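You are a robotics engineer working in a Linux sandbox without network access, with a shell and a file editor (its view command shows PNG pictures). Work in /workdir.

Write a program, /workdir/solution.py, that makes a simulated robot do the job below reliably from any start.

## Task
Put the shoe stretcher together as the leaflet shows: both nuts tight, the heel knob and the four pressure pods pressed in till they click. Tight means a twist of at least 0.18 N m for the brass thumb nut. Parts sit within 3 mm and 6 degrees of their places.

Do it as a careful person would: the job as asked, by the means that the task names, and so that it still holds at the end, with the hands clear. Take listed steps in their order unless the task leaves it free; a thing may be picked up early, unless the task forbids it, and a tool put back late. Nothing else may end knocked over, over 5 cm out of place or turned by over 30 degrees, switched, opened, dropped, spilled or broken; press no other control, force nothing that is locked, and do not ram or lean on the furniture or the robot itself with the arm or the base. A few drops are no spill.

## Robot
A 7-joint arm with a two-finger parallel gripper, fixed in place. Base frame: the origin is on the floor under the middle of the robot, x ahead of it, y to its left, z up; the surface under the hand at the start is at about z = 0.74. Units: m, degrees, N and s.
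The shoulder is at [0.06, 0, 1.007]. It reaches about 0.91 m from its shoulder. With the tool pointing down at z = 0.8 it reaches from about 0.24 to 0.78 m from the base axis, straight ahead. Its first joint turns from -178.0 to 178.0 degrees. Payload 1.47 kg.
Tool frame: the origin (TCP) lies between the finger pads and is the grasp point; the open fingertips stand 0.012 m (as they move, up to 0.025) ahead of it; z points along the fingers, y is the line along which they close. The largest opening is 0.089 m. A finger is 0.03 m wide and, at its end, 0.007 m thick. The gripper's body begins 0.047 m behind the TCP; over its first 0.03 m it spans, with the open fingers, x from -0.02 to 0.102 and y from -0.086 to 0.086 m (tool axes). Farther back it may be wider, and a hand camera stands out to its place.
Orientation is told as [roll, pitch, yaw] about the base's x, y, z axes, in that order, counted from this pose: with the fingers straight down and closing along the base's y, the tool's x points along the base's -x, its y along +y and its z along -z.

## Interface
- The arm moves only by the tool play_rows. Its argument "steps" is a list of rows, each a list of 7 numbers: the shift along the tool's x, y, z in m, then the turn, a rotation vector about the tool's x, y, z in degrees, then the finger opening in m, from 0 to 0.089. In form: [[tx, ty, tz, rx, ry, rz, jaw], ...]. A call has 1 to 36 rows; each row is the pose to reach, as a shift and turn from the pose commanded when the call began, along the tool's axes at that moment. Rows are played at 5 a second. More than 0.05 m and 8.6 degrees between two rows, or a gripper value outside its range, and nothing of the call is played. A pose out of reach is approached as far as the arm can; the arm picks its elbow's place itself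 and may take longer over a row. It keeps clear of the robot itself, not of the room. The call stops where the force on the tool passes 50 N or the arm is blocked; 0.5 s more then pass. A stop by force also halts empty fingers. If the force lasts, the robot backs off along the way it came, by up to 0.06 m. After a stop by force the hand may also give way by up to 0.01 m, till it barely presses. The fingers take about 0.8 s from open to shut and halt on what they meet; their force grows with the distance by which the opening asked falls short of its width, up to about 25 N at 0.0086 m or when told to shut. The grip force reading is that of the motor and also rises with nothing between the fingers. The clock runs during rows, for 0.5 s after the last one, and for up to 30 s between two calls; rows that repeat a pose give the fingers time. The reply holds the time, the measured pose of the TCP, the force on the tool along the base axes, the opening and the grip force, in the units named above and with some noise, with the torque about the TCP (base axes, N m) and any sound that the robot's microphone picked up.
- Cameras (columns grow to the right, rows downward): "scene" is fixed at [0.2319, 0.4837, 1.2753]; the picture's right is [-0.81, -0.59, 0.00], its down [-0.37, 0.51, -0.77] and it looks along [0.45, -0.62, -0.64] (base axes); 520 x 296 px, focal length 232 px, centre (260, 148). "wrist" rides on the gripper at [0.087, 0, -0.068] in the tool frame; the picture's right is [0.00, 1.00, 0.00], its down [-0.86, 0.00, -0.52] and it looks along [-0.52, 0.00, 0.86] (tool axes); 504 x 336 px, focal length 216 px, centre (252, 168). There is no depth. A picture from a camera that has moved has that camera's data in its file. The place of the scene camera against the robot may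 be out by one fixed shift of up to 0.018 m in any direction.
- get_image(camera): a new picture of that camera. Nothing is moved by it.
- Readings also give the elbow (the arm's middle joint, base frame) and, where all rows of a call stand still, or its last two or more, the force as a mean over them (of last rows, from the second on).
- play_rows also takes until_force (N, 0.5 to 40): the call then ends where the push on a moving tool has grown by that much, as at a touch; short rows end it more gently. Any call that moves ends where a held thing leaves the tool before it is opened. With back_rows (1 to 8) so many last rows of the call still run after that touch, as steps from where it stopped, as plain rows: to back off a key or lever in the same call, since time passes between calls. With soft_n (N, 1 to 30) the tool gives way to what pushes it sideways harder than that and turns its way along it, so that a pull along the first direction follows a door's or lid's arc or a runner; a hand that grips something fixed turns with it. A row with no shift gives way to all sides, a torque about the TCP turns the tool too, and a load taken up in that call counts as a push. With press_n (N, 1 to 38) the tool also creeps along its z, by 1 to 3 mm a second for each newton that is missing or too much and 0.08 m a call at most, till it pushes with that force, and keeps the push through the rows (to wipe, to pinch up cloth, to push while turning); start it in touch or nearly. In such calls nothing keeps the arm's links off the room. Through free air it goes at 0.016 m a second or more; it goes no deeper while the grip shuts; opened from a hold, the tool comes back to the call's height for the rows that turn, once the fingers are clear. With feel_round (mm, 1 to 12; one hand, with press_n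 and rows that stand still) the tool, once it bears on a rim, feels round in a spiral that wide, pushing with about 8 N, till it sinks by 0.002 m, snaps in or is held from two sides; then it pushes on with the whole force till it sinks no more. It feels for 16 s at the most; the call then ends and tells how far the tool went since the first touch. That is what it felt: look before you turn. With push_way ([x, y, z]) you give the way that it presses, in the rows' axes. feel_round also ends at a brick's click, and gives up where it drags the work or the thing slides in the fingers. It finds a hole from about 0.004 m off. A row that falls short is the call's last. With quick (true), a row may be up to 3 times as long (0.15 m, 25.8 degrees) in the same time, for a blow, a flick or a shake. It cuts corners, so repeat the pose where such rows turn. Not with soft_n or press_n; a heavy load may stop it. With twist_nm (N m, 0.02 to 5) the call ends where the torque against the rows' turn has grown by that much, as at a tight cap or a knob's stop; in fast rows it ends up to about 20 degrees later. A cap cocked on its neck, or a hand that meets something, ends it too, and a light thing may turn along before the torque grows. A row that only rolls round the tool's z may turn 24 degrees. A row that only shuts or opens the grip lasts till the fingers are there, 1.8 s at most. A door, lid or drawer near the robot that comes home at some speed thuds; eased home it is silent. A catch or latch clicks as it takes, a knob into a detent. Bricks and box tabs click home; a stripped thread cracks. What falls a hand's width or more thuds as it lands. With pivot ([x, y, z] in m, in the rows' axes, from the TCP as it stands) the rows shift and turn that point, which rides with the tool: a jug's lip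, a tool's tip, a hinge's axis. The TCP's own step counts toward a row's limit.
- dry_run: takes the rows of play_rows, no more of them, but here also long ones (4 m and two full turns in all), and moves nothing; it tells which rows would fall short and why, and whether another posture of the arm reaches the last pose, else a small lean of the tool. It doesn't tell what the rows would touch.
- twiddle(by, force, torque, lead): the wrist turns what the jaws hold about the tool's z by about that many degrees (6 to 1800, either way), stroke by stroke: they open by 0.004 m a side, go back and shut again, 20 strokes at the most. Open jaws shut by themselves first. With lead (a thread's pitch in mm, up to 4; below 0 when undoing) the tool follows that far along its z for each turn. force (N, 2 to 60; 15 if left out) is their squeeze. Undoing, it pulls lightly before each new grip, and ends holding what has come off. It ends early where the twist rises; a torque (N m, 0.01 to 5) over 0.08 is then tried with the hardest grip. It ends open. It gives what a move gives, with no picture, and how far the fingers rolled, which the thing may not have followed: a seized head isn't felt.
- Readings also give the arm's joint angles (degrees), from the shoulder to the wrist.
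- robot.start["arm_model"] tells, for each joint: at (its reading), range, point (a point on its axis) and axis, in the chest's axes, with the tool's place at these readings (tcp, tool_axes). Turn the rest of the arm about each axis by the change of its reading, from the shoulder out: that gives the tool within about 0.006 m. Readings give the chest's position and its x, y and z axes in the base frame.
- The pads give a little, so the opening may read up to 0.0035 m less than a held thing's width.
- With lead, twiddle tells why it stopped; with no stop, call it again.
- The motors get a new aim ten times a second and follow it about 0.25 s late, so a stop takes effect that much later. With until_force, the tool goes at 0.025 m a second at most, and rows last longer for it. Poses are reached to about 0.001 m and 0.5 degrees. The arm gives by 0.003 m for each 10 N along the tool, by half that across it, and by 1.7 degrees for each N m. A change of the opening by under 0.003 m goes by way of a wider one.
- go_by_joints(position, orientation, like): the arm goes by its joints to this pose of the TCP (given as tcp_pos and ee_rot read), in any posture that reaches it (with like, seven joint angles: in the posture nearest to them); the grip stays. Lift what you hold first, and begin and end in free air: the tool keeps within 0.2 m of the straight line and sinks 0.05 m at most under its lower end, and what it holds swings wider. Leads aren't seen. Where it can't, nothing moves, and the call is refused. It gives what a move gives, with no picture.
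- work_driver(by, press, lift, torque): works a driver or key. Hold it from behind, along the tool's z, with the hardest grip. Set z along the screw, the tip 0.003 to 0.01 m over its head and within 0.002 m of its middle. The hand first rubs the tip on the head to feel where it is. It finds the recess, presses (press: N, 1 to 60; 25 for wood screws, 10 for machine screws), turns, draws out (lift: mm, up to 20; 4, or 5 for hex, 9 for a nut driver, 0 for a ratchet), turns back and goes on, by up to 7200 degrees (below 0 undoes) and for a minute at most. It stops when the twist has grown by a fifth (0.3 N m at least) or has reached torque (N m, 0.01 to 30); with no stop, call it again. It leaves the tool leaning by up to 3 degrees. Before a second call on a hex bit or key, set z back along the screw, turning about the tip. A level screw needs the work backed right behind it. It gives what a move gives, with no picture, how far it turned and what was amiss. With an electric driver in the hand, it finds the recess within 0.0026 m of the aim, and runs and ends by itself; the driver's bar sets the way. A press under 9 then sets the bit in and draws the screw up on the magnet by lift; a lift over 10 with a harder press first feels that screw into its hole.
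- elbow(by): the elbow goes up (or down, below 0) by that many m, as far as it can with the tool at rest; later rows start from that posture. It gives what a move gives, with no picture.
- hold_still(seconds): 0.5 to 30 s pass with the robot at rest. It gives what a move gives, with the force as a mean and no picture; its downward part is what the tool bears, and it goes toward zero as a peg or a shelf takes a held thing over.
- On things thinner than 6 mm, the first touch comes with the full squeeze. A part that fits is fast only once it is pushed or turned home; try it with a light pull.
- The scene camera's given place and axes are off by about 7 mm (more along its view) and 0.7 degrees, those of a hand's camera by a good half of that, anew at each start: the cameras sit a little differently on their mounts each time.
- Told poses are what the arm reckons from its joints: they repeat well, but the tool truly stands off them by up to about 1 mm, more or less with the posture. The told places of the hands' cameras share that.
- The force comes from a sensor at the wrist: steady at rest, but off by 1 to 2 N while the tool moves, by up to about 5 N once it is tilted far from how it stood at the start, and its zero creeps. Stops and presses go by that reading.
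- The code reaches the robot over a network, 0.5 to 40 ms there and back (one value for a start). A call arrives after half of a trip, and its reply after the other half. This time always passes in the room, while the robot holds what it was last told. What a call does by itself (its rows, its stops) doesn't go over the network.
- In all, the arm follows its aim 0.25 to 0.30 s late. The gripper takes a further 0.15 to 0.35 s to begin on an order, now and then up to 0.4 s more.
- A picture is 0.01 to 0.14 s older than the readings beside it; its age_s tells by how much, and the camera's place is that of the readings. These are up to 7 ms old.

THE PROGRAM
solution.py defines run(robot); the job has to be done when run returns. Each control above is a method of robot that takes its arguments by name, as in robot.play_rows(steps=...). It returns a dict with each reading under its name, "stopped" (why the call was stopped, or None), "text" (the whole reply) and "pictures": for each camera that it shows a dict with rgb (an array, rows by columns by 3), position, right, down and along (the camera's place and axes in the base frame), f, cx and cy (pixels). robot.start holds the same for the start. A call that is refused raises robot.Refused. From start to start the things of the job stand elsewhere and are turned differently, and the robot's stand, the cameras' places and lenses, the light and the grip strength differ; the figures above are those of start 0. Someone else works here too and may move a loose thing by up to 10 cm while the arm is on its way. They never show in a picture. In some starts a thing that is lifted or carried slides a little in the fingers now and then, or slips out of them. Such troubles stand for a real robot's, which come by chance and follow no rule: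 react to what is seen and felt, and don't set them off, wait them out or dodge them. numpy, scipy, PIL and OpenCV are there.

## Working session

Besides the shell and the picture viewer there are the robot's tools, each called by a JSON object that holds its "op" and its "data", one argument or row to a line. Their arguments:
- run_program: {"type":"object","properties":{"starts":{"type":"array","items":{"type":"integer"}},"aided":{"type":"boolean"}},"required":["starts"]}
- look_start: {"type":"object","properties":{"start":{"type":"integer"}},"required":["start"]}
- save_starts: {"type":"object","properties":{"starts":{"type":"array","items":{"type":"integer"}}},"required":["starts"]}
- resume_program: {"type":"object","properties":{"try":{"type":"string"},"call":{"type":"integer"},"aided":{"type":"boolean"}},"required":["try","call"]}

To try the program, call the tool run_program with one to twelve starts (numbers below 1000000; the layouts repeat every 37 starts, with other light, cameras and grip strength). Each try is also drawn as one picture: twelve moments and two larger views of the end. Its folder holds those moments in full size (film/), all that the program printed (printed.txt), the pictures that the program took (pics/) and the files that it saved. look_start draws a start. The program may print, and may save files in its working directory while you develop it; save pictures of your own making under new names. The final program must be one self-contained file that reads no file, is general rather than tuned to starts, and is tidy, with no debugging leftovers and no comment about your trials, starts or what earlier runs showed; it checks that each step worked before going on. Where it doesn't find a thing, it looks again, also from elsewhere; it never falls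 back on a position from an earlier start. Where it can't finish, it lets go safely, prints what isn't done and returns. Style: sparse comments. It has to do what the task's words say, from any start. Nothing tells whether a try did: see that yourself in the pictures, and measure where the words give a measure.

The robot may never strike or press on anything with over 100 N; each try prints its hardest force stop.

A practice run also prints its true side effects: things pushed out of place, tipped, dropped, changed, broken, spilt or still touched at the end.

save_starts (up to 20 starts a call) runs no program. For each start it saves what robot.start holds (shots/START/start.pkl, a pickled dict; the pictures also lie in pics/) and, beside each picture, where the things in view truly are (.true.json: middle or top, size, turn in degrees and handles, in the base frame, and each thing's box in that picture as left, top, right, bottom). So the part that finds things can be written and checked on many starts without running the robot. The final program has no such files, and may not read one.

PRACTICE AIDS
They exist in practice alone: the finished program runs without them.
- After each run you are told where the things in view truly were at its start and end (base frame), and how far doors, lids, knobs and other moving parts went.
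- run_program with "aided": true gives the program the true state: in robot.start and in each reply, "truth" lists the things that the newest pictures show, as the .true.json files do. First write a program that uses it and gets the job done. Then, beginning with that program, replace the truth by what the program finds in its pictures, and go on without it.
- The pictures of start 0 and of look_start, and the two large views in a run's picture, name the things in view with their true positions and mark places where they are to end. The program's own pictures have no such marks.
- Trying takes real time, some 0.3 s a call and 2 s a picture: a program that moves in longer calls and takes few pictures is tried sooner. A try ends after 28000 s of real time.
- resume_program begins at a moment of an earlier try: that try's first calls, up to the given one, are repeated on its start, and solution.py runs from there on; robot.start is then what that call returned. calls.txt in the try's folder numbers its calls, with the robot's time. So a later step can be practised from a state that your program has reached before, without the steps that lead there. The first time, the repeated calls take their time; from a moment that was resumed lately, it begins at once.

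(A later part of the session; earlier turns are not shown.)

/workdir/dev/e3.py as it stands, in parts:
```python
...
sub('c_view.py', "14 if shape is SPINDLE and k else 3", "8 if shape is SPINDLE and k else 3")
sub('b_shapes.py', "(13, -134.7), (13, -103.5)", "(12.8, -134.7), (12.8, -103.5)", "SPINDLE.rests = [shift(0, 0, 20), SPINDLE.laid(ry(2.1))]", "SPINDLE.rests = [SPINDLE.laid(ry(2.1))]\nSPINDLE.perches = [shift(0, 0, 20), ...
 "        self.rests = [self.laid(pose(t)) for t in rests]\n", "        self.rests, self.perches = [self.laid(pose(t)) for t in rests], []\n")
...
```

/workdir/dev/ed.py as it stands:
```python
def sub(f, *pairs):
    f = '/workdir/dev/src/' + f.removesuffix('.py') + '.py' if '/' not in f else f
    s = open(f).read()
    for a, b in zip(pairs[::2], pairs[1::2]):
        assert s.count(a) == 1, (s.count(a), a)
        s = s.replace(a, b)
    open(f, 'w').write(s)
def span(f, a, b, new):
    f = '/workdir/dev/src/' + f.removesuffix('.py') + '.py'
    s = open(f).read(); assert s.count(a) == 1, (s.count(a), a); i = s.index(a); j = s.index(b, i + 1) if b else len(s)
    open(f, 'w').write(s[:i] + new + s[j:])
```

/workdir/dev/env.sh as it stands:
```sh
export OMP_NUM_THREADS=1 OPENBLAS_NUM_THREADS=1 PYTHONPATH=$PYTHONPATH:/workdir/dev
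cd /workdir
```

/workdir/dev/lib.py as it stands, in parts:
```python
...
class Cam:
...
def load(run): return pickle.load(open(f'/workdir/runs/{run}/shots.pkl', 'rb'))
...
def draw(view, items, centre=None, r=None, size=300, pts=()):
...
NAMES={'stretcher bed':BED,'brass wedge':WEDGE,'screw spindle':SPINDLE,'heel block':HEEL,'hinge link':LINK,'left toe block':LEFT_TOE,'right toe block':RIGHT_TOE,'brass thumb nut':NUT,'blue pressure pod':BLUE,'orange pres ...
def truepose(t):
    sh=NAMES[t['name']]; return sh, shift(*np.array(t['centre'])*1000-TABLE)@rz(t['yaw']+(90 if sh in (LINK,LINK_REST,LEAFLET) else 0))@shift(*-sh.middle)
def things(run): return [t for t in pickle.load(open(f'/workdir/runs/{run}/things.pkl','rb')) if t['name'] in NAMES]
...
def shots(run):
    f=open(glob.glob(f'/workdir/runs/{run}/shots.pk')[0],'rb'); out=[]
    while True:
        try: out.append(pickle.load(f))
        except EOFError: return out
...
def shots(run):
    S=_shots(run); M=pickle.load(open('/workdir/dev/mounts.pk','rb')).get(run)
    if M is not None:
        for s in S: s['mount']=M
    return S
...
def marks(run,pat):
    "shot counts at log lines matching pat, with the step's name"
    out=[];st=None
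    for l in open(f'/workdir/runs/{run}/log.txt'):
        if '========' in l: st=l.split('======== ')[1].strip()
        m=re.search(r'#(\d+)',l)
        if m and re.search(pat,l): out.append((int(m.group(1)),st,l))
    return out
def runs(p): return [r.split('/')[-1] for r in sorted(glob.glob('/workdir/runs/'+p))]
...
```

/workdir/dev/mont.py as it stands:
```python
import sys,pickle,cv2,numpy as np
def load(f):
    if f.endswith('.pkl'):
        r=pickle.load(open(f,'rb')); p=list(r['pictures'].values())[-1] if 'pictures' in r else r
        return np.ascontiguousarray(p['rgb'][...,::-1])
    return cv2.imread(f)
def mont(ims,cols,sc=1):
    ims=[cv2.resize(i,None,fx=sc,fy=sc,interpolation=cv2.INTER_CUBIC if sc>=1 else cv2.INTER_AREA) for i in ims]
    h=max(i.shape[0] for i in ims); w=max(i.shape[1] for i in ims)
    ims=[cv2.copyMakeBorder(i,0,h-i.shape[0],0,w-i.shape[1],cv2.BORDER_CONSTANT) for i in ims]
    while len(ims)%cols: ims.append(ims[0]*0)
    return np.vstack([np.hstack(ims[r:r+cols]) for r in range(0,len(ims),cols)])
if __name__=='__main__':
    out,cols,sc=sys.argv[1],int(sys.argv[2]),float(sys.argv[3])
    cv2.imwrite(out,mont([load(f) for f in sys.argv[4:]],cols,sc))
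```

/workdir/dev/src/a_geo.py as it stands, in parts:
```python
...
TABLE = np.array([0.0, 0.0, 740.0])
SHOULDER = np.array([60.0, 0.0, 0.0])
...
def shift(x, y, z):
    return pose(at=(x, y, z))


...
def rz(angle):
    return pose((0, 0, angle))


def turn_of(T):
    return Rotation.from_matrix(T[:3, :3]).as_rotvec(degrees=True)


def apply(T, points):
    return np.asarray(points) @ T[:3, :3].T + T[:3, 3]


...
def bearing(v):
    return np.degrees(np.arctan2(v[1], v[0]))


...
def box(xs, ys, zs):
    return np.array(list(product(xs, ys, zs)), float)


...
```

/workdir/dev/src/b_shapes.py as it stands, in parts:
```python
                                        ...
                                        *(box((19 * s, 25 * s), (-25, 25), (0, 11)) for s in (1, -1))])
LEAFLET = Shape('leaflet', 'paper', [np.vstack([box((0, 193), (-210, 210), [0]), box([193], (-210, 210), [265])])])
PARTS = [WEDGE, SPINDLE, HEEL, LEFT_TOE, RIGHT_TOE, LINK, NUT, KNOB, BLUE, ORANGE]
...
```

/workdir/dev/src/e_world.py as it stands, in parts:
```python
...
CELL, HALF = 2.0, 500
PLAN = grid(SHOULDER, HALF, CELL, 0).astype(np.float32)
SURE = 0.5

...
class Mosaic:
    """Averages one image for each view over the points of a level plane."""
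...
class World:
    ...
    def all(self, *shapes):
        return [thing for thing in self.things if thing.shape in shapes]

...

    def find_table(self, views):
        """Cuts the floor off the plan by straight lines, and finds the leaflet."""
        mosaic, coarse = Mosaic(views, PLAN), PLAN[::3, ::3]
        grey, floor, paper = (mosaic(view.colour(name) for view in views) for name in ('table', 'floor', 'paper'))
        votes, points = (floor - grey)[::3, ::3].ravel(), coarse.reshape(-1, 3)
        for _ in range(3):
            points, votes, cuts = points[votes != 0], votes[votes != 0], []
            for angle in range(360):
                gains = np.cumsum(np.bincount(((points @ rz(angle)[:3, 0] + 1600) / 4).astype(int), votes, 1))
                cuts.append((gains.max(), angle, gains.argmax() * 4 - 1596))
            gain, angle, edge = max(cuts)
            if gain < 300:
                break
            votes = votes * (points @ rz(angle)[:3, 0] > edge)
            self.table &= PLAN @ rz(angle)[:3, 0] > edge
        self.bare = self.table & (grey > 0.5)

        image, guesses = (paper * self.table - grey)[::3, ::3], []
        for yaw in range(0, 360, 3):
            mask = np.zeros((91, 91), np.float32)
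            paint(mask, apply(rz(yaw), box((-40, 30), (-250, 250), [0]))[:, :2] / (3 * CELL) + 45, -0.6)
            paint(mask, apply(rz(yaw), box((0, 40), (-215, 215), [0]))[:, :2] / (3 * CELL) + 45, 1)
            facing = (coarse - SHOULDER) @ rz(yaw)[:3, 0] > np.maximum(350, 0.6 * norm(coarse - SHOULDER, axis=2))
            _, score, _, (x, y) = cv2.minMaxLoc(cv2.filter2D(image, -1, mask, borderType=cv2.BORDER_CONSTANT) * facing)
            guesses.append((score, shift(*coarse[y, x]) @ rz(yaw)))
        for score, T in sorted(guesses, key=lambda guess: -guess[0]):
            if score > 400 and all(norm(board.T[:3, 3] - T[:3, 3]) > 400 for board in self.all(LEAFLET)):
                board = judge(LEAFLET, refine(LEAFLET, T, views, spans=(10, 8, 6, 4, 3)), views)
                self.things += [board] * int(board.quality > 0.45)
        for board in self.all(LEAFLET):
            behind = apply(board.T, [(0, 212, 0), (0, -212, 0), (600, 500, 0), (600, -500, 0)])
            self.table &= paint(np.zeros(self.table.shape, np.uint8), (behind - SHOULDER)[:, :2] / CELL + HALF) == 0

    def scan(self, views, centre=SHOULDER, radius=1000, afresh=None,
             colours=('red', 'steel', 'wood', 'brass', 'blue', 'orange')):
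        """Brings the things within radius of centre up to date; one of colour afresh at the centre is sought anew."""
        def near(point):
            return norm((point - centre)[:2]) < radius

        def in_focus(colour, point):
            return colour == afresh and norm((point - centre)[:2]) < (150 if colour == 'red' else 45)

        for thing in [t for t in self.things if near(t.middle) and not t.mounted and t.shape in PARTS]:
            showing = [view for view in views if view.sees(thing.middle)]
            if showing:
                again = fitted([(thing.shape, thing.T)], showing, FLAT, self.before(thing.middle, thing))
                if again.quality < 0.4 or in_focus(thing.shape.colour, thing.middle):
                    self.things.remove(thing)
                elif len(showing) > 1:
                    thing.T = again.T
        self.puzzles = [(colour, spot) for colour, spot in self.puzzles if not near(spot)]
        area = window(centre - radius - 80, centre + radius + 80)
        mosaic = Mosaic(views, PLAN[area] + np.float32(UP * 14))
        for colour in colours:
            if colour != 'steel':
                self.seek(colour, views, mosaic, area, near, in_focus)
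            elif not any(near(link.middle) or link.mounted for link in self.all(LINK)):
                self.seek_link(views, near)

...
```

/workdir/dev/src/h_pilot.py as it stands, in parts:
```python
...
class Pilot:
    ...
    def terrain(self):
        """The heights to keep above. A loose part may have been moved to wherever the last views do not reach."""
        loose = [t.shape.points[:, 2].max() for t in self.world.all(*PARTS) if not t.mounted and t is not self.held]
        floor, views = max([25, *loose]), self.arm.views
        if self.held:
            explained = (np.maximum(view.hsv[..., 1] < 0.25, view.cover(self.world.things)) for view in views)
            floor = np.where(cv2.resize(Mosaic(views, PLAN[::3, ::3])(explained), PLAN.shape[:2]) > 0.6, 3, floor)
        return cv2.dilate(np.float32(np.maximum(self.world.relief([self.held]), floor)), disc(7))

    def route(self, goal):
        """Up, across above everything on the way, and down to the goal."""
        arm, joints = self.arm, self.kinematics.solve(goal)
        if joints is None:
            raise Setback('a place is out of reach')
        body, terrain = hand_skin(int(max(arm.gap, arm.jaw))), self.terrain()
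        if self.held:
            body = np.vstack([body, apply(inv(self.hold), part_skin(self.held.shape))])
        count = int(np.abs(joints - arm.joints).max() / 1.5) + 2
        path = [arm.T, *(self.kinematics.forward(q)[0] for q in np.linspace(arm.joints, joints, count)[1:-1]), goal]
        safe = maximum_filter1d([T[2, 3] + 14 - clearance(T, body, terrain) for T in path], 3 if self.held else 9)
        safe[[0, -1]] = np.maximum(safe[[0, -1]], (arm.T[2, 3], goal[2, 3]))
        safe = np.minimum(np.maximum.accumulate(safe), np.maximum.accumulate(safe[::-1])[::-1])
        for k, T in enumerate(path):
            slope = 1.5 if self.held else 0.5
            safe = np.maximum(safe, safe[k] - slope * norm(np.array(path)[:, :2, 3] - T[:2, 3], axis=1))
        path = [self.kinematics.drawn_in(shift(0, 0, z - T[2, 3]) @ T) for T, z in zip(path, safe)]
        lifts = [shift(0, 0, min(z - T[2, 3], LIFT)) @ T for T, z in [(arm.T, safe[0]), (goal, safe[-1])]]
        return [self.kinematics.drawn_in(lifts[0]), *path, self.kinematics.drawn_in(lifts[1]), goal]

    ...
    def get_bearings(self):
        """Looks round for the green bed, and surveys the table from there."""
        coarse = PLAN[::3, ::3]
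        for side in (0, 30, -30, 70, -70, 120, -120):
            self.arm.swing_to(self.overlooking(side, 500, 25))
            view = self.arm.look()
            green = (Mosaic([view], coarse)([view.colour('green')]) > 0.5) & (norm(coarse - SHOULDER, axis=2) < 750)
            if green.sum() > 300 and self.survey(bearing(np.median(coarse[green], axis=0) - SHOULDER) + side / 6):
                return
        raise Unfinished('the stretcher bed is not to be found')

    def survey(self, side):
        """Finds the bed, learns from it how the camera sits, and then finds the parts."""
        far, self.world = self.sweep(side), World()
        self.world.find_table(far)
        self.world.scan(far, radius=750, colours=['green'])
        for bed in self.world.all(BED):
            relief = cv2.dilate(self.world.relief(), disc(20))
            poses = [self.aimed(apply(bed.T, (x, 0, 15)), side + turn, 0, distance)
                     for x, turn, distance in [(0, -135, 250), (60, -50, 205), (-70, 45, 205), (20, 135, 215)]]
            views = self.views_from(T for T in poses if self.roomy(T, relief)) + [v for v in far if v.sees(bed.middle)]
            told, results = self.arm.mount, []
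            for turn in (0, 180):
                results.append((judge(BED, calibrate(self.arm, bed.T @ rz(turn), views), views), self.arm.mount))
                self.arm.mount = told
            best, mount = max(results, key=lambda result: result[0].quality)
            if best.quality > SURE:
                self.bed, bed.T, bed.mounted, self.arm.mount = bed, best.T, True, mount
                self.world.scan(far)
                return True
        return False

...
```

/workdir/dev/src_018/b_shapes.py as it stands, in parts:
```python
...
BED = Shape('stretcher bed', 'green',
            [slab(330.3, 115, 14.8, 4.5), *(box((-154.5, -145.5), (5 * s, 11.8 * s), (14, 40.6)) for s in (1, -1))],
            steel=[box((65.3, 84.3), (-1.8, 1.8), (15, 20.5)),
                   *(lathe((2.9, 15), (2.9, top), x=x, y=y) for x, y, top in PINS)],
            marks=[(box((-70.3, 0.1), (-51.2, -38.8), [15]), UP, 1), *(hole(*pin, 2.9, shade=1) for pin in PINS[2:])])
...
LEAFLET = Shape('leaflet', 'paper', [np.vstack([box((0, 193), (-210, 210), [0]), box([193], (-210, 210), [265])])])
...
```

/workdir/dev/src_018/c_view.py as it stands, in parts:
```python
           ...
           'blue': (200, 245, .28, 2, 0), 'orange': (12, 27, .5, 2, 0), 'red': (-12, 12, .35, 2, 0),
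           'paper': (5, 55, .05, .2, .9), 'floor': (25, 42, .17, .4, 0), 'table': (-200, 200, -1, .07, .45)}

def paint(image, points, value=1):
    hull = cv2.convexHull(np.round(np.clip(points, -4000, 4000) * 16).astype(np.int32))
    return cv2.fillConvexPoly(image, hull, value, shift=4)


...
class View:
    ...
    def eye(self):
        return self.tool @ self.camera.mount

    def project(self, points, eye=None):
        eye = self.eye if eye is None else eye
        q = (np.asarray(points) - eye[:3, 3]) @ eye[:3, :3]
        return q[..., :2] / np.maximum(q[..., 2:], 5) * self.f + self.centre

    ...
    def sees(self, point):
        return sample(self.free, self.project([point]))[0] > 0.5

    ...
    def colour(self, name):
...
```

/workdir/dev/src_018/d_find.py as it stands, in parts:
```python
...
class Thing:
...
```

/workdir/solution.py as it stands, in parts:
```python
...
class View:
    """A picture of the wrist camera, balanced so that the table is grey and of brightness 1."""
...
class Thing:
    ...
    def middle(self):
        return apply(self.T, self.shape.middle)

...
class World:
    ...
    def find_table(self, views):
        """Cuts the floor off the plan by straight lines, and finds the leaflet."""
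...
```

```bash
cd /workdir; . dev/env.sh; cat > /tmp/e5.py <<'EOF'
from ed import *
sub('h_pilot','''        for k, T in enumerate(path):
            slope = 1.5 if self.held else 0.5
            safe = np.maximum(safe, safe[k] - slope * norm(np.array(path)[:, :2, 3] - T[:2, 3], axis=1))
''','''        places, slope = np.array(path)[:, :2, 3], 1.5 if self.held else 0.5
        safe = (safe - slope * norm(places[:, None] - places, axis=2)).max(1)
''')
EOF
python /tmp/e5.py; cat > /tmp/m1.py <<'EOF'
exec(open('/workdir/dev/lib.py').read())
for r in runs('01[57]_*'):
    S=shots(r); st=marks(r,'========'); seen={}; out=[]
    for n,s in enumerate(S):
        cur=[x[1] for x in st if x[0]<=n][-1:]
        names={}
        for t in s['truth'] or []:
            if 'centre' in t and t['name'] in NAMES and NAMES[t['name']] is not BED:
                p=np.array(t['centre'])*1000-TABLE; sh=NAMES[t['name']]; L=seen.setdefault(sh.name,[])
                if all(norm(p-q)>12 for q in L):
                    if len(L)>(sh in PAIRS) and sh.name not in cur and sh.name not in [x[1] for x in st if x[0]<=n]: out.append((n,cur,sh.name,round(min(norm(p-q) for q in L))))
                    L.append(p)
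    print(r,out,[(x[0],x[1]) for x in marks(r,'no longer')])
EOF
python /tmp/m1.py; cat /tmp/g9_before.txt
```

```text
015_start1 [] []
015_start13 [] []
015_start14 [] []
015_start15 [] []
015_start16 [(87, ['link'], 'leaflet', 37)] []
015_start17 [] []
015_start18 [] []
015_start19 [] []
015_start5 [] []
015_start6 [] []
015_start7 [] []
015_start9 [] []
017_start14 [] []
017_start15 [] []
017_start17 [] []
017_start37 [(203, ['thumb nut'], 'leaflet', 30)] []
017_start38 [] []
017_start39 [] []
017_start40 [] []
017_start41 [] [(78, 'heel block')]
```

```bash
cd /workdir; . dev/env.sh; cat > /tmp/m2.py <<'EOF'
exec(open('/workdir/dev/lib.py').read())
for r in ['015_start16','017_start37']:
    S=shots(r); last=None
    for n,s in enumerate(S):
        for t in s['truth'] or []:
            if t['name']=='leaflet' and (t.get('centre'),t.get('yaw'))!=last: last=(t.get('centre'),t.get('yaw')); print(r,n,{k:v for k,v in t.items() if k not in('name','box','boxes')})
EOF
python /tmp/m2.py | cut -c1-220 | head -20; cat /tmp/g9_before.txt; ps aux | grep g9 | head -3
```

```text
015_start16 0 {'centre': [0.873, -0.076, 0.873], 'size': [0.42, 0.193, 0.265], 'yaw': -71.0, 'tilt': 0, 'foot_top_z': [0.74, 1.005]}
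015_start16 87 {'centre': [0.902, -0.053, 0.873], 'size': [0.42, 0.193, 0.265], 'yaw': -80.0, 'tilt': 0, 'foot_top_z': [0.74, 1.005]}
015_start16 88 {'centre': [0.903, -0.053, 0.873], 'size': [0.42, 0.193, 0.265], 'yaw': -80.0, 'tilt': 0, 'foot_top_z': [0.74, 1.005]}
017_start37 0 {'centre': [0.829, -0.165, 0.873], 'size': [0.42, 0.193, 0.265], 'yaw': -84.0, 'tilt': 0, 'foot_top_z': [0.74, 1.005]}
017_start37 203 {'centre': [0.856, -0.152, 0.873], 'size': [0.42, 0.193, 0.265], 'yaw': -91.0, 'tilt': 0, 'foot_top_z': [0.74, 1.005]}
agent     1550  0.0  0.0   4320  2604 ?        S    03:08   0:00 grep g9
```

```bash
cd /workdir; grep -n " #8[5-8] " runs/015_start16/log.txt | cut -c1-180; echo; grep -n " #20[0-4] " runs/017_start37/log.txt | cut -c1-180; grep -o "leaflet[^;]*;" runs/015_start16/log.txt runs/017_start37/log.txt; for r in runs/018_*; do echo $r $(grep -o "leaflet[^;]*;" $r/log.txt); done
```

```text
97: 437.3 c270 #86    track_bed -> True [-0.4  0.1] 0.01 
98: 437.3 c270 #86   misfit -> [ 0.5 -0.7] TRUE d[-1.1  0.4  0.7] yaw 95.0 tilt 0 
99: 437.3 c270 #86  bring ======== link

runs/018_start38
runs/018_start42 leaflet [ 902. -152. 132.] t0 q0.60;
runs/018_start43 leaflet [508. 695. 132.] t0 q0.62; leaflet [-195. 972. 132.] t0 q0.46;
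runs/018_start44 leaflet [660. 646. 132.] t0 q0.73;
runs/018_start45 leaflet [741. 540. 132.] t0 q0.69;
runs/018_start46 leaflet [ 743. -196. 132.] t0 q0.47;
runs/018_start47 leaflet [ 814. -243. 132.] t0 q0.62;
runs/018_start48 leaflet [555. 765. 132.] t0 q0.47;
runs/018_start49
runs/018_start50 leaflet [893. 17. 132.] t0 q0.58;
runs/018_start51
runs/018_start52
```

```bash
cd /workdir; . dev/env.sh; grep -c LEAFLET runs/015_start16/solution.py runs/017_start37/solution.py runs/018_start49/solution.py; grep -n " #\(19[0-9]\|20[0-9]\|21[0-9]\) " runs/017_start37/log.txt | cut -c1-150; cat > /tmp/m3.py <<'EOF'
exec(open('/workdir/dev/lib.py').read())
for r in runs('01[578]_*'):
    f=open(f'/workdir/runs/{r}/shots.pk','rb'); S=[pickle.load(f) for _ in range(12)]
    tr={tuple(t['centre']):t['yaw'] for s in S for t in s['truth'] or [] if t['name']=='leaflet'}
    W=World(); W.find_table([View(s['pic'],s['T'],s['gap'],Cam(S[0]['mount'])) for s in S[1:11]])
    print(r,tr,[(t.middle[:2].round().tolist(),round(t.quality,2)) for t in W.things])
EOF
python /tmp/m3.py
```

```text
runs/015_start16/solution.py:5
runs/017_start37/solution.py:5
runs/018_start49/solution.py:5
218:1058.2 c575 #190    inspect -> [ 543. -530.   11.] 320 blue pod [ 507. -318.   10.] t0 q0.89; orange pod [ 476. -551.   10.] t0 q0.81; heel knob [
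219:1064.0 c581 #193    inspect -> [ 543. -530.   11.] 170 heel knob [ 543. -530.   11.] t0 q0.88  
220:1064.0 c581 #193    sweep 
221:1101.9 c605 #205    inspect -> [692. -81.   5.] 170 thumb nut [692. -82.   5.] t0 q0.83  
222:1101.9 c605 #205   find -> [692.4 -81.5   5.4] yaw -2.9 tilt 0.0 q0.83 TRUE d[ 0.6  0.5 -0.4] yaw -9.0 tilt 180 [17.4s]
223:1101.9 c605 #205   plan -> w26 (0, 0)>(0, 0) at [-0. -0. 22.] g39,39 SEAT 
224:1115.6 c614 #207   pick -> gap 25.6 off [ 0.4  0.4 -0.2] [-0.2  0.1  0.1] 
225:1120.1 c616 #208   measure_hold -> True q0.80 TRUE d[-0.6  1.   0.1] yaw -23.0 tilt 180 
226:1120.1 c616 #208   track_bed -> True [-0.   0.2] 0.23 
227:1126.9 c621 #208   release at [ 23.6 -25.6  64.3] yaw 74.7 tilt 0.0 F[ 0.   0.3 -0.8]
228:1133.4 c627 #210    track_bed -> True [-0.  -0.1] -0.20 
229:1133.4 c627 #210   misfit -> [ 0.4 -0.4] TRUE d[-0.3  0.3 -0. ] yaw -26.0 tilt 180 
230:1133.4 c627 #210   tighten 
231:1203.7 c633 #210      ~ [ 384.2 -161.6   84.8] g38.4  {'fingers rolled': 1060.0, 'strokes': 7}
232:1265.0 c634 #210      ~ [ 384.7 -162.3   85.1] g38.4  {'fingers rolled': 900.0, 'strokes': 6}
233:1327.7 c635 #210      ~ [ 385.  -161.4   85. ] g38.4  {'fingers rolled': 900.0, 'strokes': 6}
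234:1390.1 c636 #210      ~ [ 384.2 -161.6   85.8] g38.4  {'fingers rolled': 900.0, 'strokes': 6}
235:1452.1 c637 #210      ~ [ 384.3 -161.5   87.4] g38.4  {'fingers rolled': 900.0, 'strokes': 6}
236:1514.5 c638 #210      ~ [ 385.  -162.    87.5] g38.4  {'fingers rolled': 900.0, 'strokes': 6}
237:1520.6 c644 #212    track_bed -> True [-0.1  0.1] 0.14 
238:1520.6 c644 #212   misfit -> [ 0.8 -1. ] TRUE d[-0.  -0.3  0.6] yaw 166.0 tilt 180 
239:1520.6 c644 #212   tighten 
240:1588.4 c650 #212      ~ [ 384.5 -161.5   86.1] g38.4  {'fingers rolled': 900.0, 'strokes': 6}
241:1651.8 c651 #212      ~ [ 384.6 -161.3   85.7] g38.4  {'fingers rolled': 900.0, 'strokes': 6}
242:1713.9 c652 #212      ~ [ 385.2 -161.3   85.6] g38.4  {'fingers rolled': 900.0, 'strokes': 6}
243:1775.9 c653 #212      ~ [ 384.9 -162.    86.6] g38.4  {'fingers rolled': 900.0, 'strokes': 6}
244:1837.7 c654 #212      ~ [ 384.  -161.7   88. ] g38.4  {'fingers rolled': 900.0, 'strokes': 6}
245:1900.5 c655 #212      ~ [ 385.1 -162.1   87.8] g38.4  {'fingers rolled': 900.0, 'strokes': 6}
246:1906.7 c661 #214    track_bed -> True [-0.4 -0. ] 0.03 
247:1906.7 c661 #214   misfit -> [ 0.2 -0.4] TRUE d[0.8 0.1 0. ] yaw 167.0 tilt 180 
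248:1906.7 c661 #214   tighten 
249:1971.8 c664 #214      ~ [ 385.3 -162.1   84.7] g38.4  {'fingers rolled': 900.0, 'strokes': 6}
250:2033.1 c665 #214      ~ [ 384.5 -161.5   84.1] g38.4  {'fingers rolled': 900.0, 'strokes': 6}
251:2095.6 c666 #214      ~ [ 384.1 -161.6   85.6] g38.4  {'fingers rolled': 900.0, 'strokes': 6}
252:2157.7 c667 #214      ~ [ 384.8 -161.7   86.4] g38.4  {'fingers rolled': 900.0, 'strokes': 6}
253:2220.8 c668 #214      ~ [ 384.4 -161.7   87.3] g38.4  {'fingers rolled': 900.0, 'strokes': 6}
254:2282.5 c669 #214      ~ [ 384.1 -161.7   89.1] g38.4  {'fingers rolled': 900.0, 'strokes': 6}
255:2288.8 c675 #216    track_bed -> True [-0.1  0.2] -0.01 
256:2288.8 c675 #216   misfit -> [ 0.6 -0.3] TRUE d[ 0.3 -0.2 -0.1] yaw 166.0 tilt 180 
257:2288.8 c675 #216   recover 
258:2295.2 c682 #219     track_bed -> True [ 0.2 -0.1] -0.07 
259:2295.2 c682 #219    inspect -> [ 385. -162.   63.] 170 thumb nut [ 385. -162.   63.] t0 q0.67  [8.0s]
260:2295.2 c682 #219   find -> [ 384.8 -161.8   63. ] yaw 1.7 tilt 0.0 q0.67 TRUE d[ 0.2 -0.2 -0. ] yaw 166.0 tilt 180 [8.0s]
015_start1 {(0.452, 0.722, 0.873): -36.0} [([453.0, 722.0], np.float64(0.54))]
015_start13 {(0.894, 0.018, 0.873): -74.0} [([484.0, 834.0], np.float64(0.47)), ([899.0, 21.0], np.float64(0.52))]Traceback (most recent call last):
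  File "/tmp/m3.py", line 3, in <module>
    f=open(f'/workdir/runs/{r}/shots.pk','rb'); S=[pickle.load(f) for _ in range(12)]
                                                   ~~~~~~~~~~~^^^
EOFError: Ran out of input
```

```bash
cd /workdir; . dev/env.sh; cat > /tmp/m3.py <<'EOF'
exec(open('/workdir/dev/lib.py').read())
D={}
for r in runs('01[578]_*'):
    f=open(f'/workdir/runs/{r}/shots.pk','rb')
    try: S=[pickle.load(f) for _ in range(17)]
    except EOFError: continue
    D[r]=S
    tr={tuple(t['centre'][:2]):t['yaw'] for s in S for t in s['truth'] or [] if t['name']=='leaflet'}
    W=World(); W.find_table([View(s['pic'],s['T'],s['gap'],Cam(S[0]['mount'])) for s in S[1:11]])
    print(r,tr,[(t.middle[:2].round().tolist(),round(float(t.quality),2)) for t in W.things])
pickle.dump(D,open('/workdir/dev/surveys.pk','wb'))
EOF
python /tmp/m3.py; cat /tmp/g9_before.txt
```

```text
015_start1 {(0.452, 0.722): -36.0} [([453.0, 722.0], 0.54)]
015_start13 {(0.894, 0.018): -74.0} [([484.0, 834.0], 0.47), ([899.0, 21.0], 0.52)]
015_start16 {(0.873, -0.076): -71.0} []
015_start18 {(0.581, 0.595): -43.0} [([581.0, 598.0], 0.51)]
015_start19 {(0.688, 0.643): -44.0} [([687.0, 647.0], 0.57)]
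015_start5 {(0.889, -0.151): -106.0} [([888.0, -149.0], 0.46)]
015_start6 {(0.507, 0.697): -46.0} [([506.0, 697.0], 0.64)]
015_start7 {} [([658.0, 655.0], 0.63), ([-220.0, 957.0], 0.6)]
015_start9 {(0.747, -0.196): -92.0} [([754.0, -192.0], 0.47)]
017_start14 {(0.799, -0.033): -95.0} []
017_start15 {(0.854, 0.02): -84.0} []
017_start17 {(0.874, -0.151): -91.0} []
017_start37 {(0.829, -0.165): -84.0} []
017_start39 {(0.815, -0.096): -84.0} [([819.0, -94.0], 0.51)]
017_start40 {(0.826, -0.228): -103.0} []
017_start41 {(0.848, -0.027): -93.0} [([852.0, -26.0], 0.49), ([458.0, 880.0], 0.45)]
018_start42 {(0.889, -0.151): -106.0} [([902.0, -153.0], 0.54)]
018_start43 {(0.507, 0.697): -46.0} [([508.0, 695.0], 0.65), ([-195.0, 972.0], 0.46)]
018_start44 {(0.659, 0.65): -49.0} [([660.0, 647.0], 0.71)]
018_start45 {(0.737, 0.539): -35.0} [([740.0, 541.0], 0.62)]
018_start46 {(0.747, -0.196): -92.0} [([743.0, -196.0], 0.47)]
018_start47 {(0.807, -0.24): -87.0} [([814.0, -242.0], 0.6)]
018_start48 {(0.555, 0.766): -35.0} []
018_start49 {(0.79, 0.496): -39.0} []
018_start50 {(0.894, 0.018): -74.0} [([893.0, 17.0], 0.61)]
018_start51 {(0.799, -0.033): -95.0} []
018_start52 {(0.854, 0.02): -84.0} []
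```

```bash
cd /workdir; . dev/env.sh; cat > /tmp/m4.py <<'EOF'
exec(open('/workdir/dev/lib.py').read())
D=pickle.load(open('/workdir/dev/surveys.pk','rb')); ims=[]
for r in ['015_start16','017_start37','018_start49','018_start43']:
    S=D[r]; t=[t for s in S for t in s['truth'] or [] if t['name']=='leaflet'][0]; sh,T=truepose(t)
    V=[View(s['pic'],s['T'],s['gap'],Cam(S[0]['mount'])) for s in S[1:11]]
    V=sorted(V,key=lambda v:abs(v.project([T[:3,3]])[0,0]-252)+1000*(not v.sees(T[:3,3])))[:2]
    for v in V: ims.append(draw(v,[(sh,T)],size=440))
    ims.append(cv2.resize(cv2.cvtColor(np.uint8(V[0].colour('paper')*255),cv2.COLOR_GRAY2BGR),ims[-1].shape[1::-1]))
cv2.imwrite('/workdir/pics/m.png',mont(ims,3))
EOF
python /tmp/m4.py; cat /tmp/g9_before.txt
```

```text
(no output)
```

View /workdir/pics/m.png

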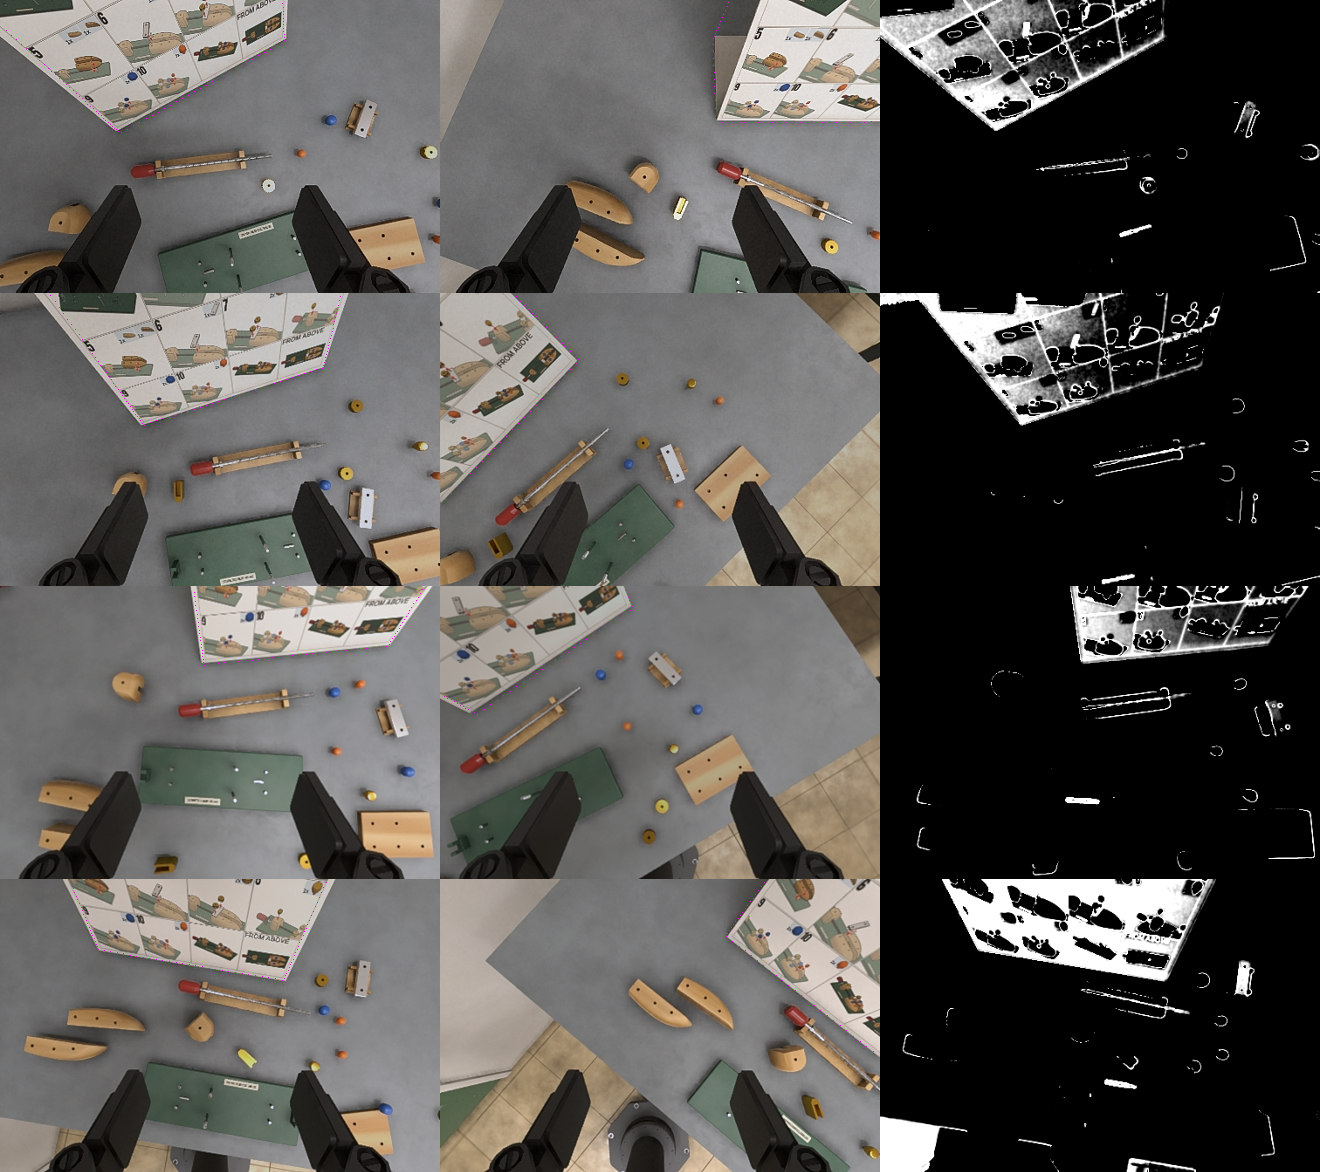

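```bash
cd /workdir; . dev/env.sh; cat > /tmp/e6.py <<'EOF'
from ed import *
sub('c_view',"'paper': (5, 55, .05, .2, .9)","'paper': (-200, 200, -1, .2, 1.2)")
sub('e_world',"image, guesses = (paper * self.table - grey)[::3, ::3], []","image, guesses = (paper * self.table - grey * (1 - paper))[::3, ::3], []")
EOF
python /tmp/e6.py; cat > dev/h7.py <<'EOF'
exec(open('/workdir/dev/lib.py').read())
D=pickle.load(open('/workdir/dev/surveys.pk','rb'))
for r,S in D.items():
    tr=[np.array(t['centre'][:2])*1000 for s in S for t in s['truth'] or [] if t['name']=='leaflet'] or [0]
    t0=time.time(); W=World(); W.find_table([View(s['pic'],s['T'],s['gap'],Cam(S[0]['mount'])) for s in S[1:11]])
    print(r,f'{time.time()-t0:.0f}s',[((t.middle[:2]-tr[0]).round().tolist(),round(float(t.quality),2)) for t in W.things])
EOF
python dev/h7.py; cat /tmp/g9_before.txt
```

```text
015_start1 3s [([1.0, 0.0], 0.54)]
015_start13 2s [([4.0, 7.0], 0.51)]
015_start16 3s []
015_start18 2s [([0.0, 3.0], 0.53)]
015_start19 3s [([-1.0, 4.0], 0.62)]
015_start5 2s [([-1.0, 2.0], 0.46)]
015_start6 2s [([-1.0, -0.0], 0.64)]
015_start7 2s [([662.0, 650.0], 0.59)]
015_start9 3s [([8.0, 5.0], 0.47)]
017_start14 3s []
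017_start15 3s []
017_start17 3s []
017_start37 3s [([1.0, 3.0], 0.51)]
017_start39 3s [([4.0, -2.0], 0.48)]
017_start40 3s [([-1.0, -6.0], 0.47)]
017_start41 3s [([4.0, 2.0], 0.5)]
018_start42 3s [([10.0, -10.0], 0.62)]
018_start43 3s [([1.0, -2.0], 0.65)]
018_start44 3s [([1.0, -3.0], 0.75)]
018_start45 3s [([2.0, 2.0], 0.63)]
018_start46 3s [([-3.0, 1.0], 0.48)]
018_start47 3s [([7.0, -3.0], 0.6)]
018_start48 3s [([-1.0, 1.0], 0.51)]
018_start49 3s []
018_start50 3s [([-1.0, -1.0], 0.58)]
018_start51 3s []
018_start52 4s []
```

```bash
cd /workdir; . dev/env.sh; cat > /tmp/m5.py <<'EOF'
exec(open('/workdir/dev/lib.py').read())
src=open('/workdir/dev/src/e_world.py').read().replace("self.things += [board] * int(board.quality > 0.45)","board.score=score; board.T0=T; self.things += [board]").replace('score > 400','score > 200')
exec(src)
D=pickle.load(open('/workdir/dev/surveys.pk','rb'))
for r,S in D.items():
    tr=[np.array(t['centre'][:2])*1000 for s in S for t in s['truth'] or [] if t['name']=='leaflet'] or [0]
    W=World(); W.find_table([View(s['pic'],s['T'],s['gap'],Cam(S[0]['mount'])) for s in S[1:11]])
    print(r,[(round(norm(apply(t.T0,LEAFLET.middle)[:2]-tr[0])),round(norm(t.middle[:2]-tr[0])),round(t.score),round(float(t.quality),2)) for t in W.things])
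EOF
python /tmp/m5.py; cat /tmp/g9_before.txt
```

```text
015_start1 [(7, 2, 678, 0.54), (802, 806, 333, 0.29), (987, 987, 310, 0.28), (659, 659, 213, 0.0)]
015_start13 [(10, 8, 674, 0.51), (919, 913, 584, 0.41), (913, 912, 326, 0.32), (663, 665, 233, 0.0)]
015_start16 [(14, 7, 622, 0.42), (862, 852, 559, 0.24), (915, 916, 245, 0.43)]
015_start18 [(7, 3, 657, 0.53), (850, 851, 394, 0.0), (953, 961, 215, 0.38)]
015_start19 [(3, 4, 663, 0.62), (937, 936, 382, 0.02), (773, 793, 215, 0.0)]
015_start5 [(9, 2, 623, 0.46), (926, 912, 506, 0.28), (875, 884, 257, 0.29)]
015_start6 [(3, 1, 624, 0.64), (745, 750, 386, 0.35), (966, 965, 264, 0.37), (734, 736, 200, 0.0)]
015_start7 [(931, 928, 652, 0.59), (982, 983, 351, 0.41), (1011, 999, 235, 0.43)]
015_start9 [(12, 9, 647, 0.47), (991, 994, 641, 0.26), (770, 768, 287, 0.41)]
017_start14 [(869, 859, 625, 0.16), (5, 14, 550, 0.27), (962, 955, 279, 0.32), (724, 730, 217, 0.0)]
017_start15 [(818, 807, 601, 0.33), (21, 17, 588, 0.28), (970, 975, 263, 0.24)]
017_start17 [(11, 8, 686, 0.4), (1002, 987, 581, 0.19), (812, 808, 286, 0.38)]
017_start37 [(8, 3, 639, 0.51), (944, 941, 633, 0.24), (771, 824, 242, 0.2)]
017_start39 [(988, 979, 628, 0.36), (11, 5, 618, 0.48), (782, 773, 308, 0.25)]
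017_start40 [(12, 6, 605, 0.47), (989, 988, 579, 0.26), (717, 741, 251, 0.1)]
017_start41 [(999, 986, 698, 0.39), (9, 4, 663, 0.5), (799, 796, 323, 0.22)]
018_start42 [(16, 15, 642, 0.62), (877, 866, 544, 0.27), (868, 894, 256, 0.32)]
018_start43 [(3, 2, 622, 0.65), (748, 754, 417, 0.39), (992, 989, 249, 0.34), (747, 747, 220, 0.0)]
018_start44 [(1, 4, 670, 0.75), (924, 918, 447, 0.4), (872, 877, 270, 0.3), (626, 625, 204, 0.0)]
018_start45 [(6, 3, 707, 0.63), (994, 986, 623, 0.34), (794, 800, 258, 0.41)]
018_start46 [(970, 966, 590, 0.15), (1, 3, 559, 0.48), (759, 758, 303, 0.43)]
018_start47 [(16, 7, 612, 0.6), (980, 978, 511, 0.27), (651, 659, 266, 0.5), (783, 777, 258, 0.39)]
018_start48 [(6, 2, 691, 0.51), (873, 861, 512, 0.22), (974, 973, 253, 0.35)]
018_start49 [(8, 6, 615, 0.43), (1021, 1009, 462, 0.18), (777, 779, 212, 0.41)]
018_start50 [(3, 2, 667, 0.58), (908, 899, 633, 0.31), (769, 801, 222, 0.09)]
018_start51 [(5, 5, 633, 0.36), (855, 854, 579, 0.13), (929, 929, 289, 0.38), (711, 712, 219, 0.0)]
018_start52 [(6, 2, 563, 0.34), (821, 816, 553, 0.14), (942, 937, 280, 0.39)]
```

```bash
cd /workdir; . dev/env.sh; cat > /tmp/e7.py <<'EOF'
from ed import *
span('e_world','    def find_table(self','    def scan(self','''    def find_table(self, views):
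        """Cuts the floor off the plan by straight lines."""
        mosaic = Mosaic(views, COARSE)
        grey, floor = (mosaic(view.colour(name) for view in views) for name in ('table', 'floor'))
        votes, points = (floor - grey).ravel(), COARSE.reshape(-1, 3)
        for _ in range(3):
            points, votes, cuts = points[votes != 0], votes[votes != 0], []
            for angle in range(360):
                gains = np.cumsum(np.bincount(((points @ rz(angle)[:3, 0] + 1600) / 4).astype(int), votes, 1))
                cuts.append((gains.max(), angle, gains.argmax() * 4 - 1596))
            gain, angle, edge = max(cuts)
            if gain < 300:
                break
            votes = votes * (points @ rz(angle)[:3, 0] > edge)
            self.table &= PLAN @ rz(angle)[:3, 0] > edge
        self.bare = self.table & (cv2.resize(grey, PLAN.shape[:2]) > 0.5)

    def find_leaflet(self, views, side):
        """It stands beyond the bed, whose bearing is side, and is known by its bright lower edge."""
        mosaic = Mosaic(views, COARSE)
        grey, paper = (mosaic(view.colour(name) for view in views) for name in ('table', 'paper'))
        image, guesses, away = paper * self.table[::3, ::3] - grey * (1 - paper), [], COARSE - SHOULDER
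        beyond = away @ rz(side)[:3, 0] > np.maximum(400, 0.8 * norm(away, axis=2))
        for yaw in side + np.arange(-60, 60, 2):
            mask = np.zeros((91, 91), np.float32)
            paint(mask, apply(rz(yaw), box((-40, 30), (-250, 250), [0]))[:, :2] / (3 * CELL) + 45, -0.6)
            paint(mask, apply(rz(yaw), box((0, 40), (-215, 215), [0]))[:, :2] / (3 * CELL) + 45, 1)
            _, score, _, (x, y) = cv2.minMaxLoc(cv2.filter2D(image, -1, mask, borderType=cv2.BORDER_CONSTANT) * beyond)
            guesses.append((score, shift(*COARSE[y, x]) @ rz(yaw)))
        score, T = max(guesses, key=lambda guess: guess[0])
        if score > 300:
            self.things.append(Thing(LEAFLET, T))
            behind = apply(T, [(0, 215, 0), (0, -215, 0), (600, 500, 0), (600, -500, 0)])
            self.table &= paint(np.zeros(self.table.shape, np.uint8), (behind - SHOULDER)[:, :2] / CELL + HALF) == 0

''')
sub('e_world','SURE = 0.5','COARSE = PLAN[::3, ::3]\nSURE = 0.5')
sub('h_pilot','Mosaic(views, PLAN[::3, ::3])','Mosaic(views, COARSE)','''        coarse = PLAN[::3, ::3]
''','','''(Mosaic([view], coarse)([view.colour('green')]) > 0.5) & (norm(coarse - SHOULDER''','''(Mosaic([view], COARSE)([view.colour('green')]) > 0.5) & (norm(COARSE - SHOULDER''','coarse[green]','COARSE[green]',
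'''        self.world.find_table(far)
''','''        self.world.find_table(far)
        self.world.find_leaflet(far, side)
''')
EOF
python /tmp/e7.py; cat > dev/h7.py <<'EOF'
exec(open('/workdir/dev/lib.py').read())
D=pickle.load(open('/workdir/dev/surveys.pk','rb'))
for r,S in D.items():
    tr=[truepose(t)[1] for s in S for t in s['truth'] or [] if t['name']=='leaflet'] or [np.eye(4)]
    V=[View(s['pic'],s['T'],s['gap'],Cam(S[0]['mount'])) for s in S[1:10]]; side=bearing(S[3]['T'][:3,3]-SHOULDER)
    W=World(); W.find_table(V); W.find_leaflet(V,side)
    print(r[9:],[((inv(tr[0])@t.T)[:2,3].round().tolist(),round(turn_of(inv(tr[0])@t.T)[2]),round(bearing(t.T[:3,3]-SHOULDER)-side),round(bearing(t.T[:3,0])-side)) for t in W.things],end='; ')
EOF
python dev/h7.py; cat /tmp/g9_before.txt
```

```text
1 [([3.0, 6.0], -1, 30, 20)]; 13 [([7.0, 9.0], -1, -3, 12)]; 16 [([10.0, -8.0], 0, 3, 30)]; 18 [([6.0, 2.0], -1, 11, 8)]; 19 [([2.0, -5.0], 1, 6, 8)]; 5 [([1.0, -12.0], 1, 7, 2)]; 6 [([3.0, -0.0], 0, 35, 20)]; 7 [([590.0, 590.0], 41, -3, -10)]; 9 [([11.0, 3.0], 1, -14, 2)]; 14 [([1.0, -3.0], -1, 2, -2)]; 15 [([4.0, -20.0], 0, 5, 12)]; 17 [([10.0, 7.0], 0, -2, 8)]; 37 [([7.0, -4.0], 0, -3, 18)]; 39 [([8.0, -7.0], 0, -10, 6)]; 40 [([4.0, -7.0], 0, -3, 2)]; 41 [([6.0, 0.0], 1, -6, -6)]; 42 [([17.0, -1.0], 0, 8, 2)]; 43 [([3.0, -0.0], 0, 35, 20)]; 44 [([1.0, 4.0], 0, -3, -10)]; 45 [([6.0, -1.0], -1, -4, 14)]; 46 [([-1.0, 3.0], 1, -15, 2)]; 47 [([11.0, -12.0], 0, 2, 26)]; 48 [([-1.0, -1.0], -1, 8, 4)]; 49 [([8.0, 1.0], 0, -13, 6)]; 50 [([0.0, 5.0], -1, -1, 14)]; 51 [([1.0, -3.0], -1, 2, -2)]; 52 [([6.0, -3.0], 1, 6, 12)]; 
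```

```bash
cd /workdir; . dev/env.sh; cat > /tmp/e8.py <<'EOF'
from ed import *
sub('e_world','0.8 * norm(away','0.68 * norm(away')
sub('b_shapes','[np.vstack([box((0, 193), (-210, 210), [0]), box([193], (-210, 210), [265])])]','[np.vstack([box((-8, 185), (-220, 220), [0]), box([185], (-220, 220), [265])])]')
EOF
python /tmp/e8.py; python dev/h7.py; cat /tmp/g9_before.txt; ps aux | grep g9 | head -1
```

```text
1 [([-5.0, 6.0], -1, 30, 20)]; 13 [([-1.0, 9.0], -1, -3, 12)]; 16 [([2.0, -8.0], 0, 3, 30)]; 18 [([-2.0, 2.0], -1, 11, 8)]; 19 [([-6.0, -5.0], 1, 6, 8)]; 5 [([-7.0, -12.0], 1, 7, 2)]; 6 [([-5.0, -0.0], 0, 35, 20)]; 7 [([590.0, 590.0], 41, -3, -10)]; 9 [([3.0, 3.0], 1, -14, 2)]; 14 [([-7.0, -3.0], -1, 2, -2)]; 15 [([-4.0, -20.0], 0, 5, 12)]; 17 [([2.0, 7.0], 0, -2, 8)]; 37 [([-1.0, -4.0], 0, -3, 18)]; 39 [([0.0, -7.0], 0, -10, 6)]; 40 [([-4.0, -7.0], 0, -3, 2)]; 41 [([-2.0, 0.0], 1, -6, -6)]; 42 [([9.0, -1.0], 0, 8, 2)]; 43 [([-5.0, -0.0], 0, 35, 20)]; 44 [([-7.0, 4.0], 0, -3, -10)]; 45 [([-2.0, -1.0], -1, -4, 14)]; 46 [([-9.0, 3.0], 1, -15, 2)]; 47 [([3.0, -12.0], 0, 2, 26)]; 48 [([-9.0, -1.0], -1, 8, 4)]; 49 [([0.0, 1.0], 0, -13, 6)]; 50 [([-8.0, 5.0], -1, -1, 14)]; 51 [([-7.0, -3.0], -1, 2, -2)]; 52 [([-2.0, -3.0], 1, 6, 12)]; 018_start45 210 blue pod 180 (array([-1.09,  0.78, -1.06]), np.float64(42.0), np.float64(0.79))
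018_start46 123 thumb nut 180 (array([-0.37,  0.2 ,  0.4 ]), np.float64(0.0), np.float64(0.79))
018_start46 143 thumb nut 180 (array([-0.6 , -0.04,  0.4 ]), np.float64(0.0), np.float64(0.82))
018_start46 153 thumb nut 180 (array([ 0.21, -0.38,  0.02]), np.float64(0.0), np.float64(0.64))
018_start46 191 thumb nut 180 (array([-0.02,  0.29, -0.24]), np.float64(0.0), np.float64(0.62))
018_start48 84 right toe block 45 None
018_start48 128 right toe block 25 None
018_start49 239 right toe block 90 (array([ 4.96, 10.75, -6.73]), np.float64(90.0), np.float64(0.51))
018_start51 138 blue pod 0 (array([-48.35, 159.42,   0.5 ]), np.float64(0.0), np.float64(0.65))
018_start51 156 blue pod 180 (array([-0.63, -0.12, -1.06]), np.float64(42.0), np.float64(0.8))
018_start51 179 blue pod 180 (array([-0.42,  0.15, -4.39]), np.float64(0.0), np.float64(0.81))
018_start51 205 blue pod 180 (array([ 0.06,  0.32, -4.19]), np.float64(0.0), np.float64(0.82))
018_start51 233 blue pod 180 (array([-0.53,  0.05, -3.99]), np.float64(0.0), np.float64(0.8))
018_start51 261 blue pod 180 (array([ 0.02, -0.36, -3.87]), np.float64(0.0), np.float64(0.82))
018_start51 289 blue pod 180 (array([-0.25,  0.11, -3.84]), np.float64(0.0), np.float64(0.8))
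018_start51 317 blue pod 180 (array([ 0.12,  0.14, -3.93]), np.float64(0.0), np.float64(0.83))
018_start51 345 blue pod 180 (array([ 0.02,  0.01, -4.39]), np.float64(0.0), np.float64(0.75))
018_start51 371 blue pod 180 (array([-0.57, -0.46, -4.17]), np.float64(0.0), np.float64(0.76))
018_start51 399 blue pod 180 (array([-0.07,  0.21, -4.23]), np.float64(0.0), np.float64(0.79))
018_start51 425 blue pod 180 (array([-0.61, -0.3 , -3.87]), np.float64(0.0), np.float64(0.83))
018_start51 453 blue pod 180 (array([ 0.16,  0.31, -2.74]), np.float64(0.0), np.float64(0.79))
018_start52 121 thumb nut 180 (array([-0.26,  0.64, -0.45]), np.float64(0.0), np.float64(0.67))
018_start52 129 thumb nut 180 (array([ 0.18,  0.12, -0.17]), np.float64(0.0), np.float64(0.72))
173 23

real	11m6.081s
user	10m57.022s
sys	0m1.115s
agent     1725  0.0  0.0   4320  2652 ?        S    03:13   0:00 grep g9
```

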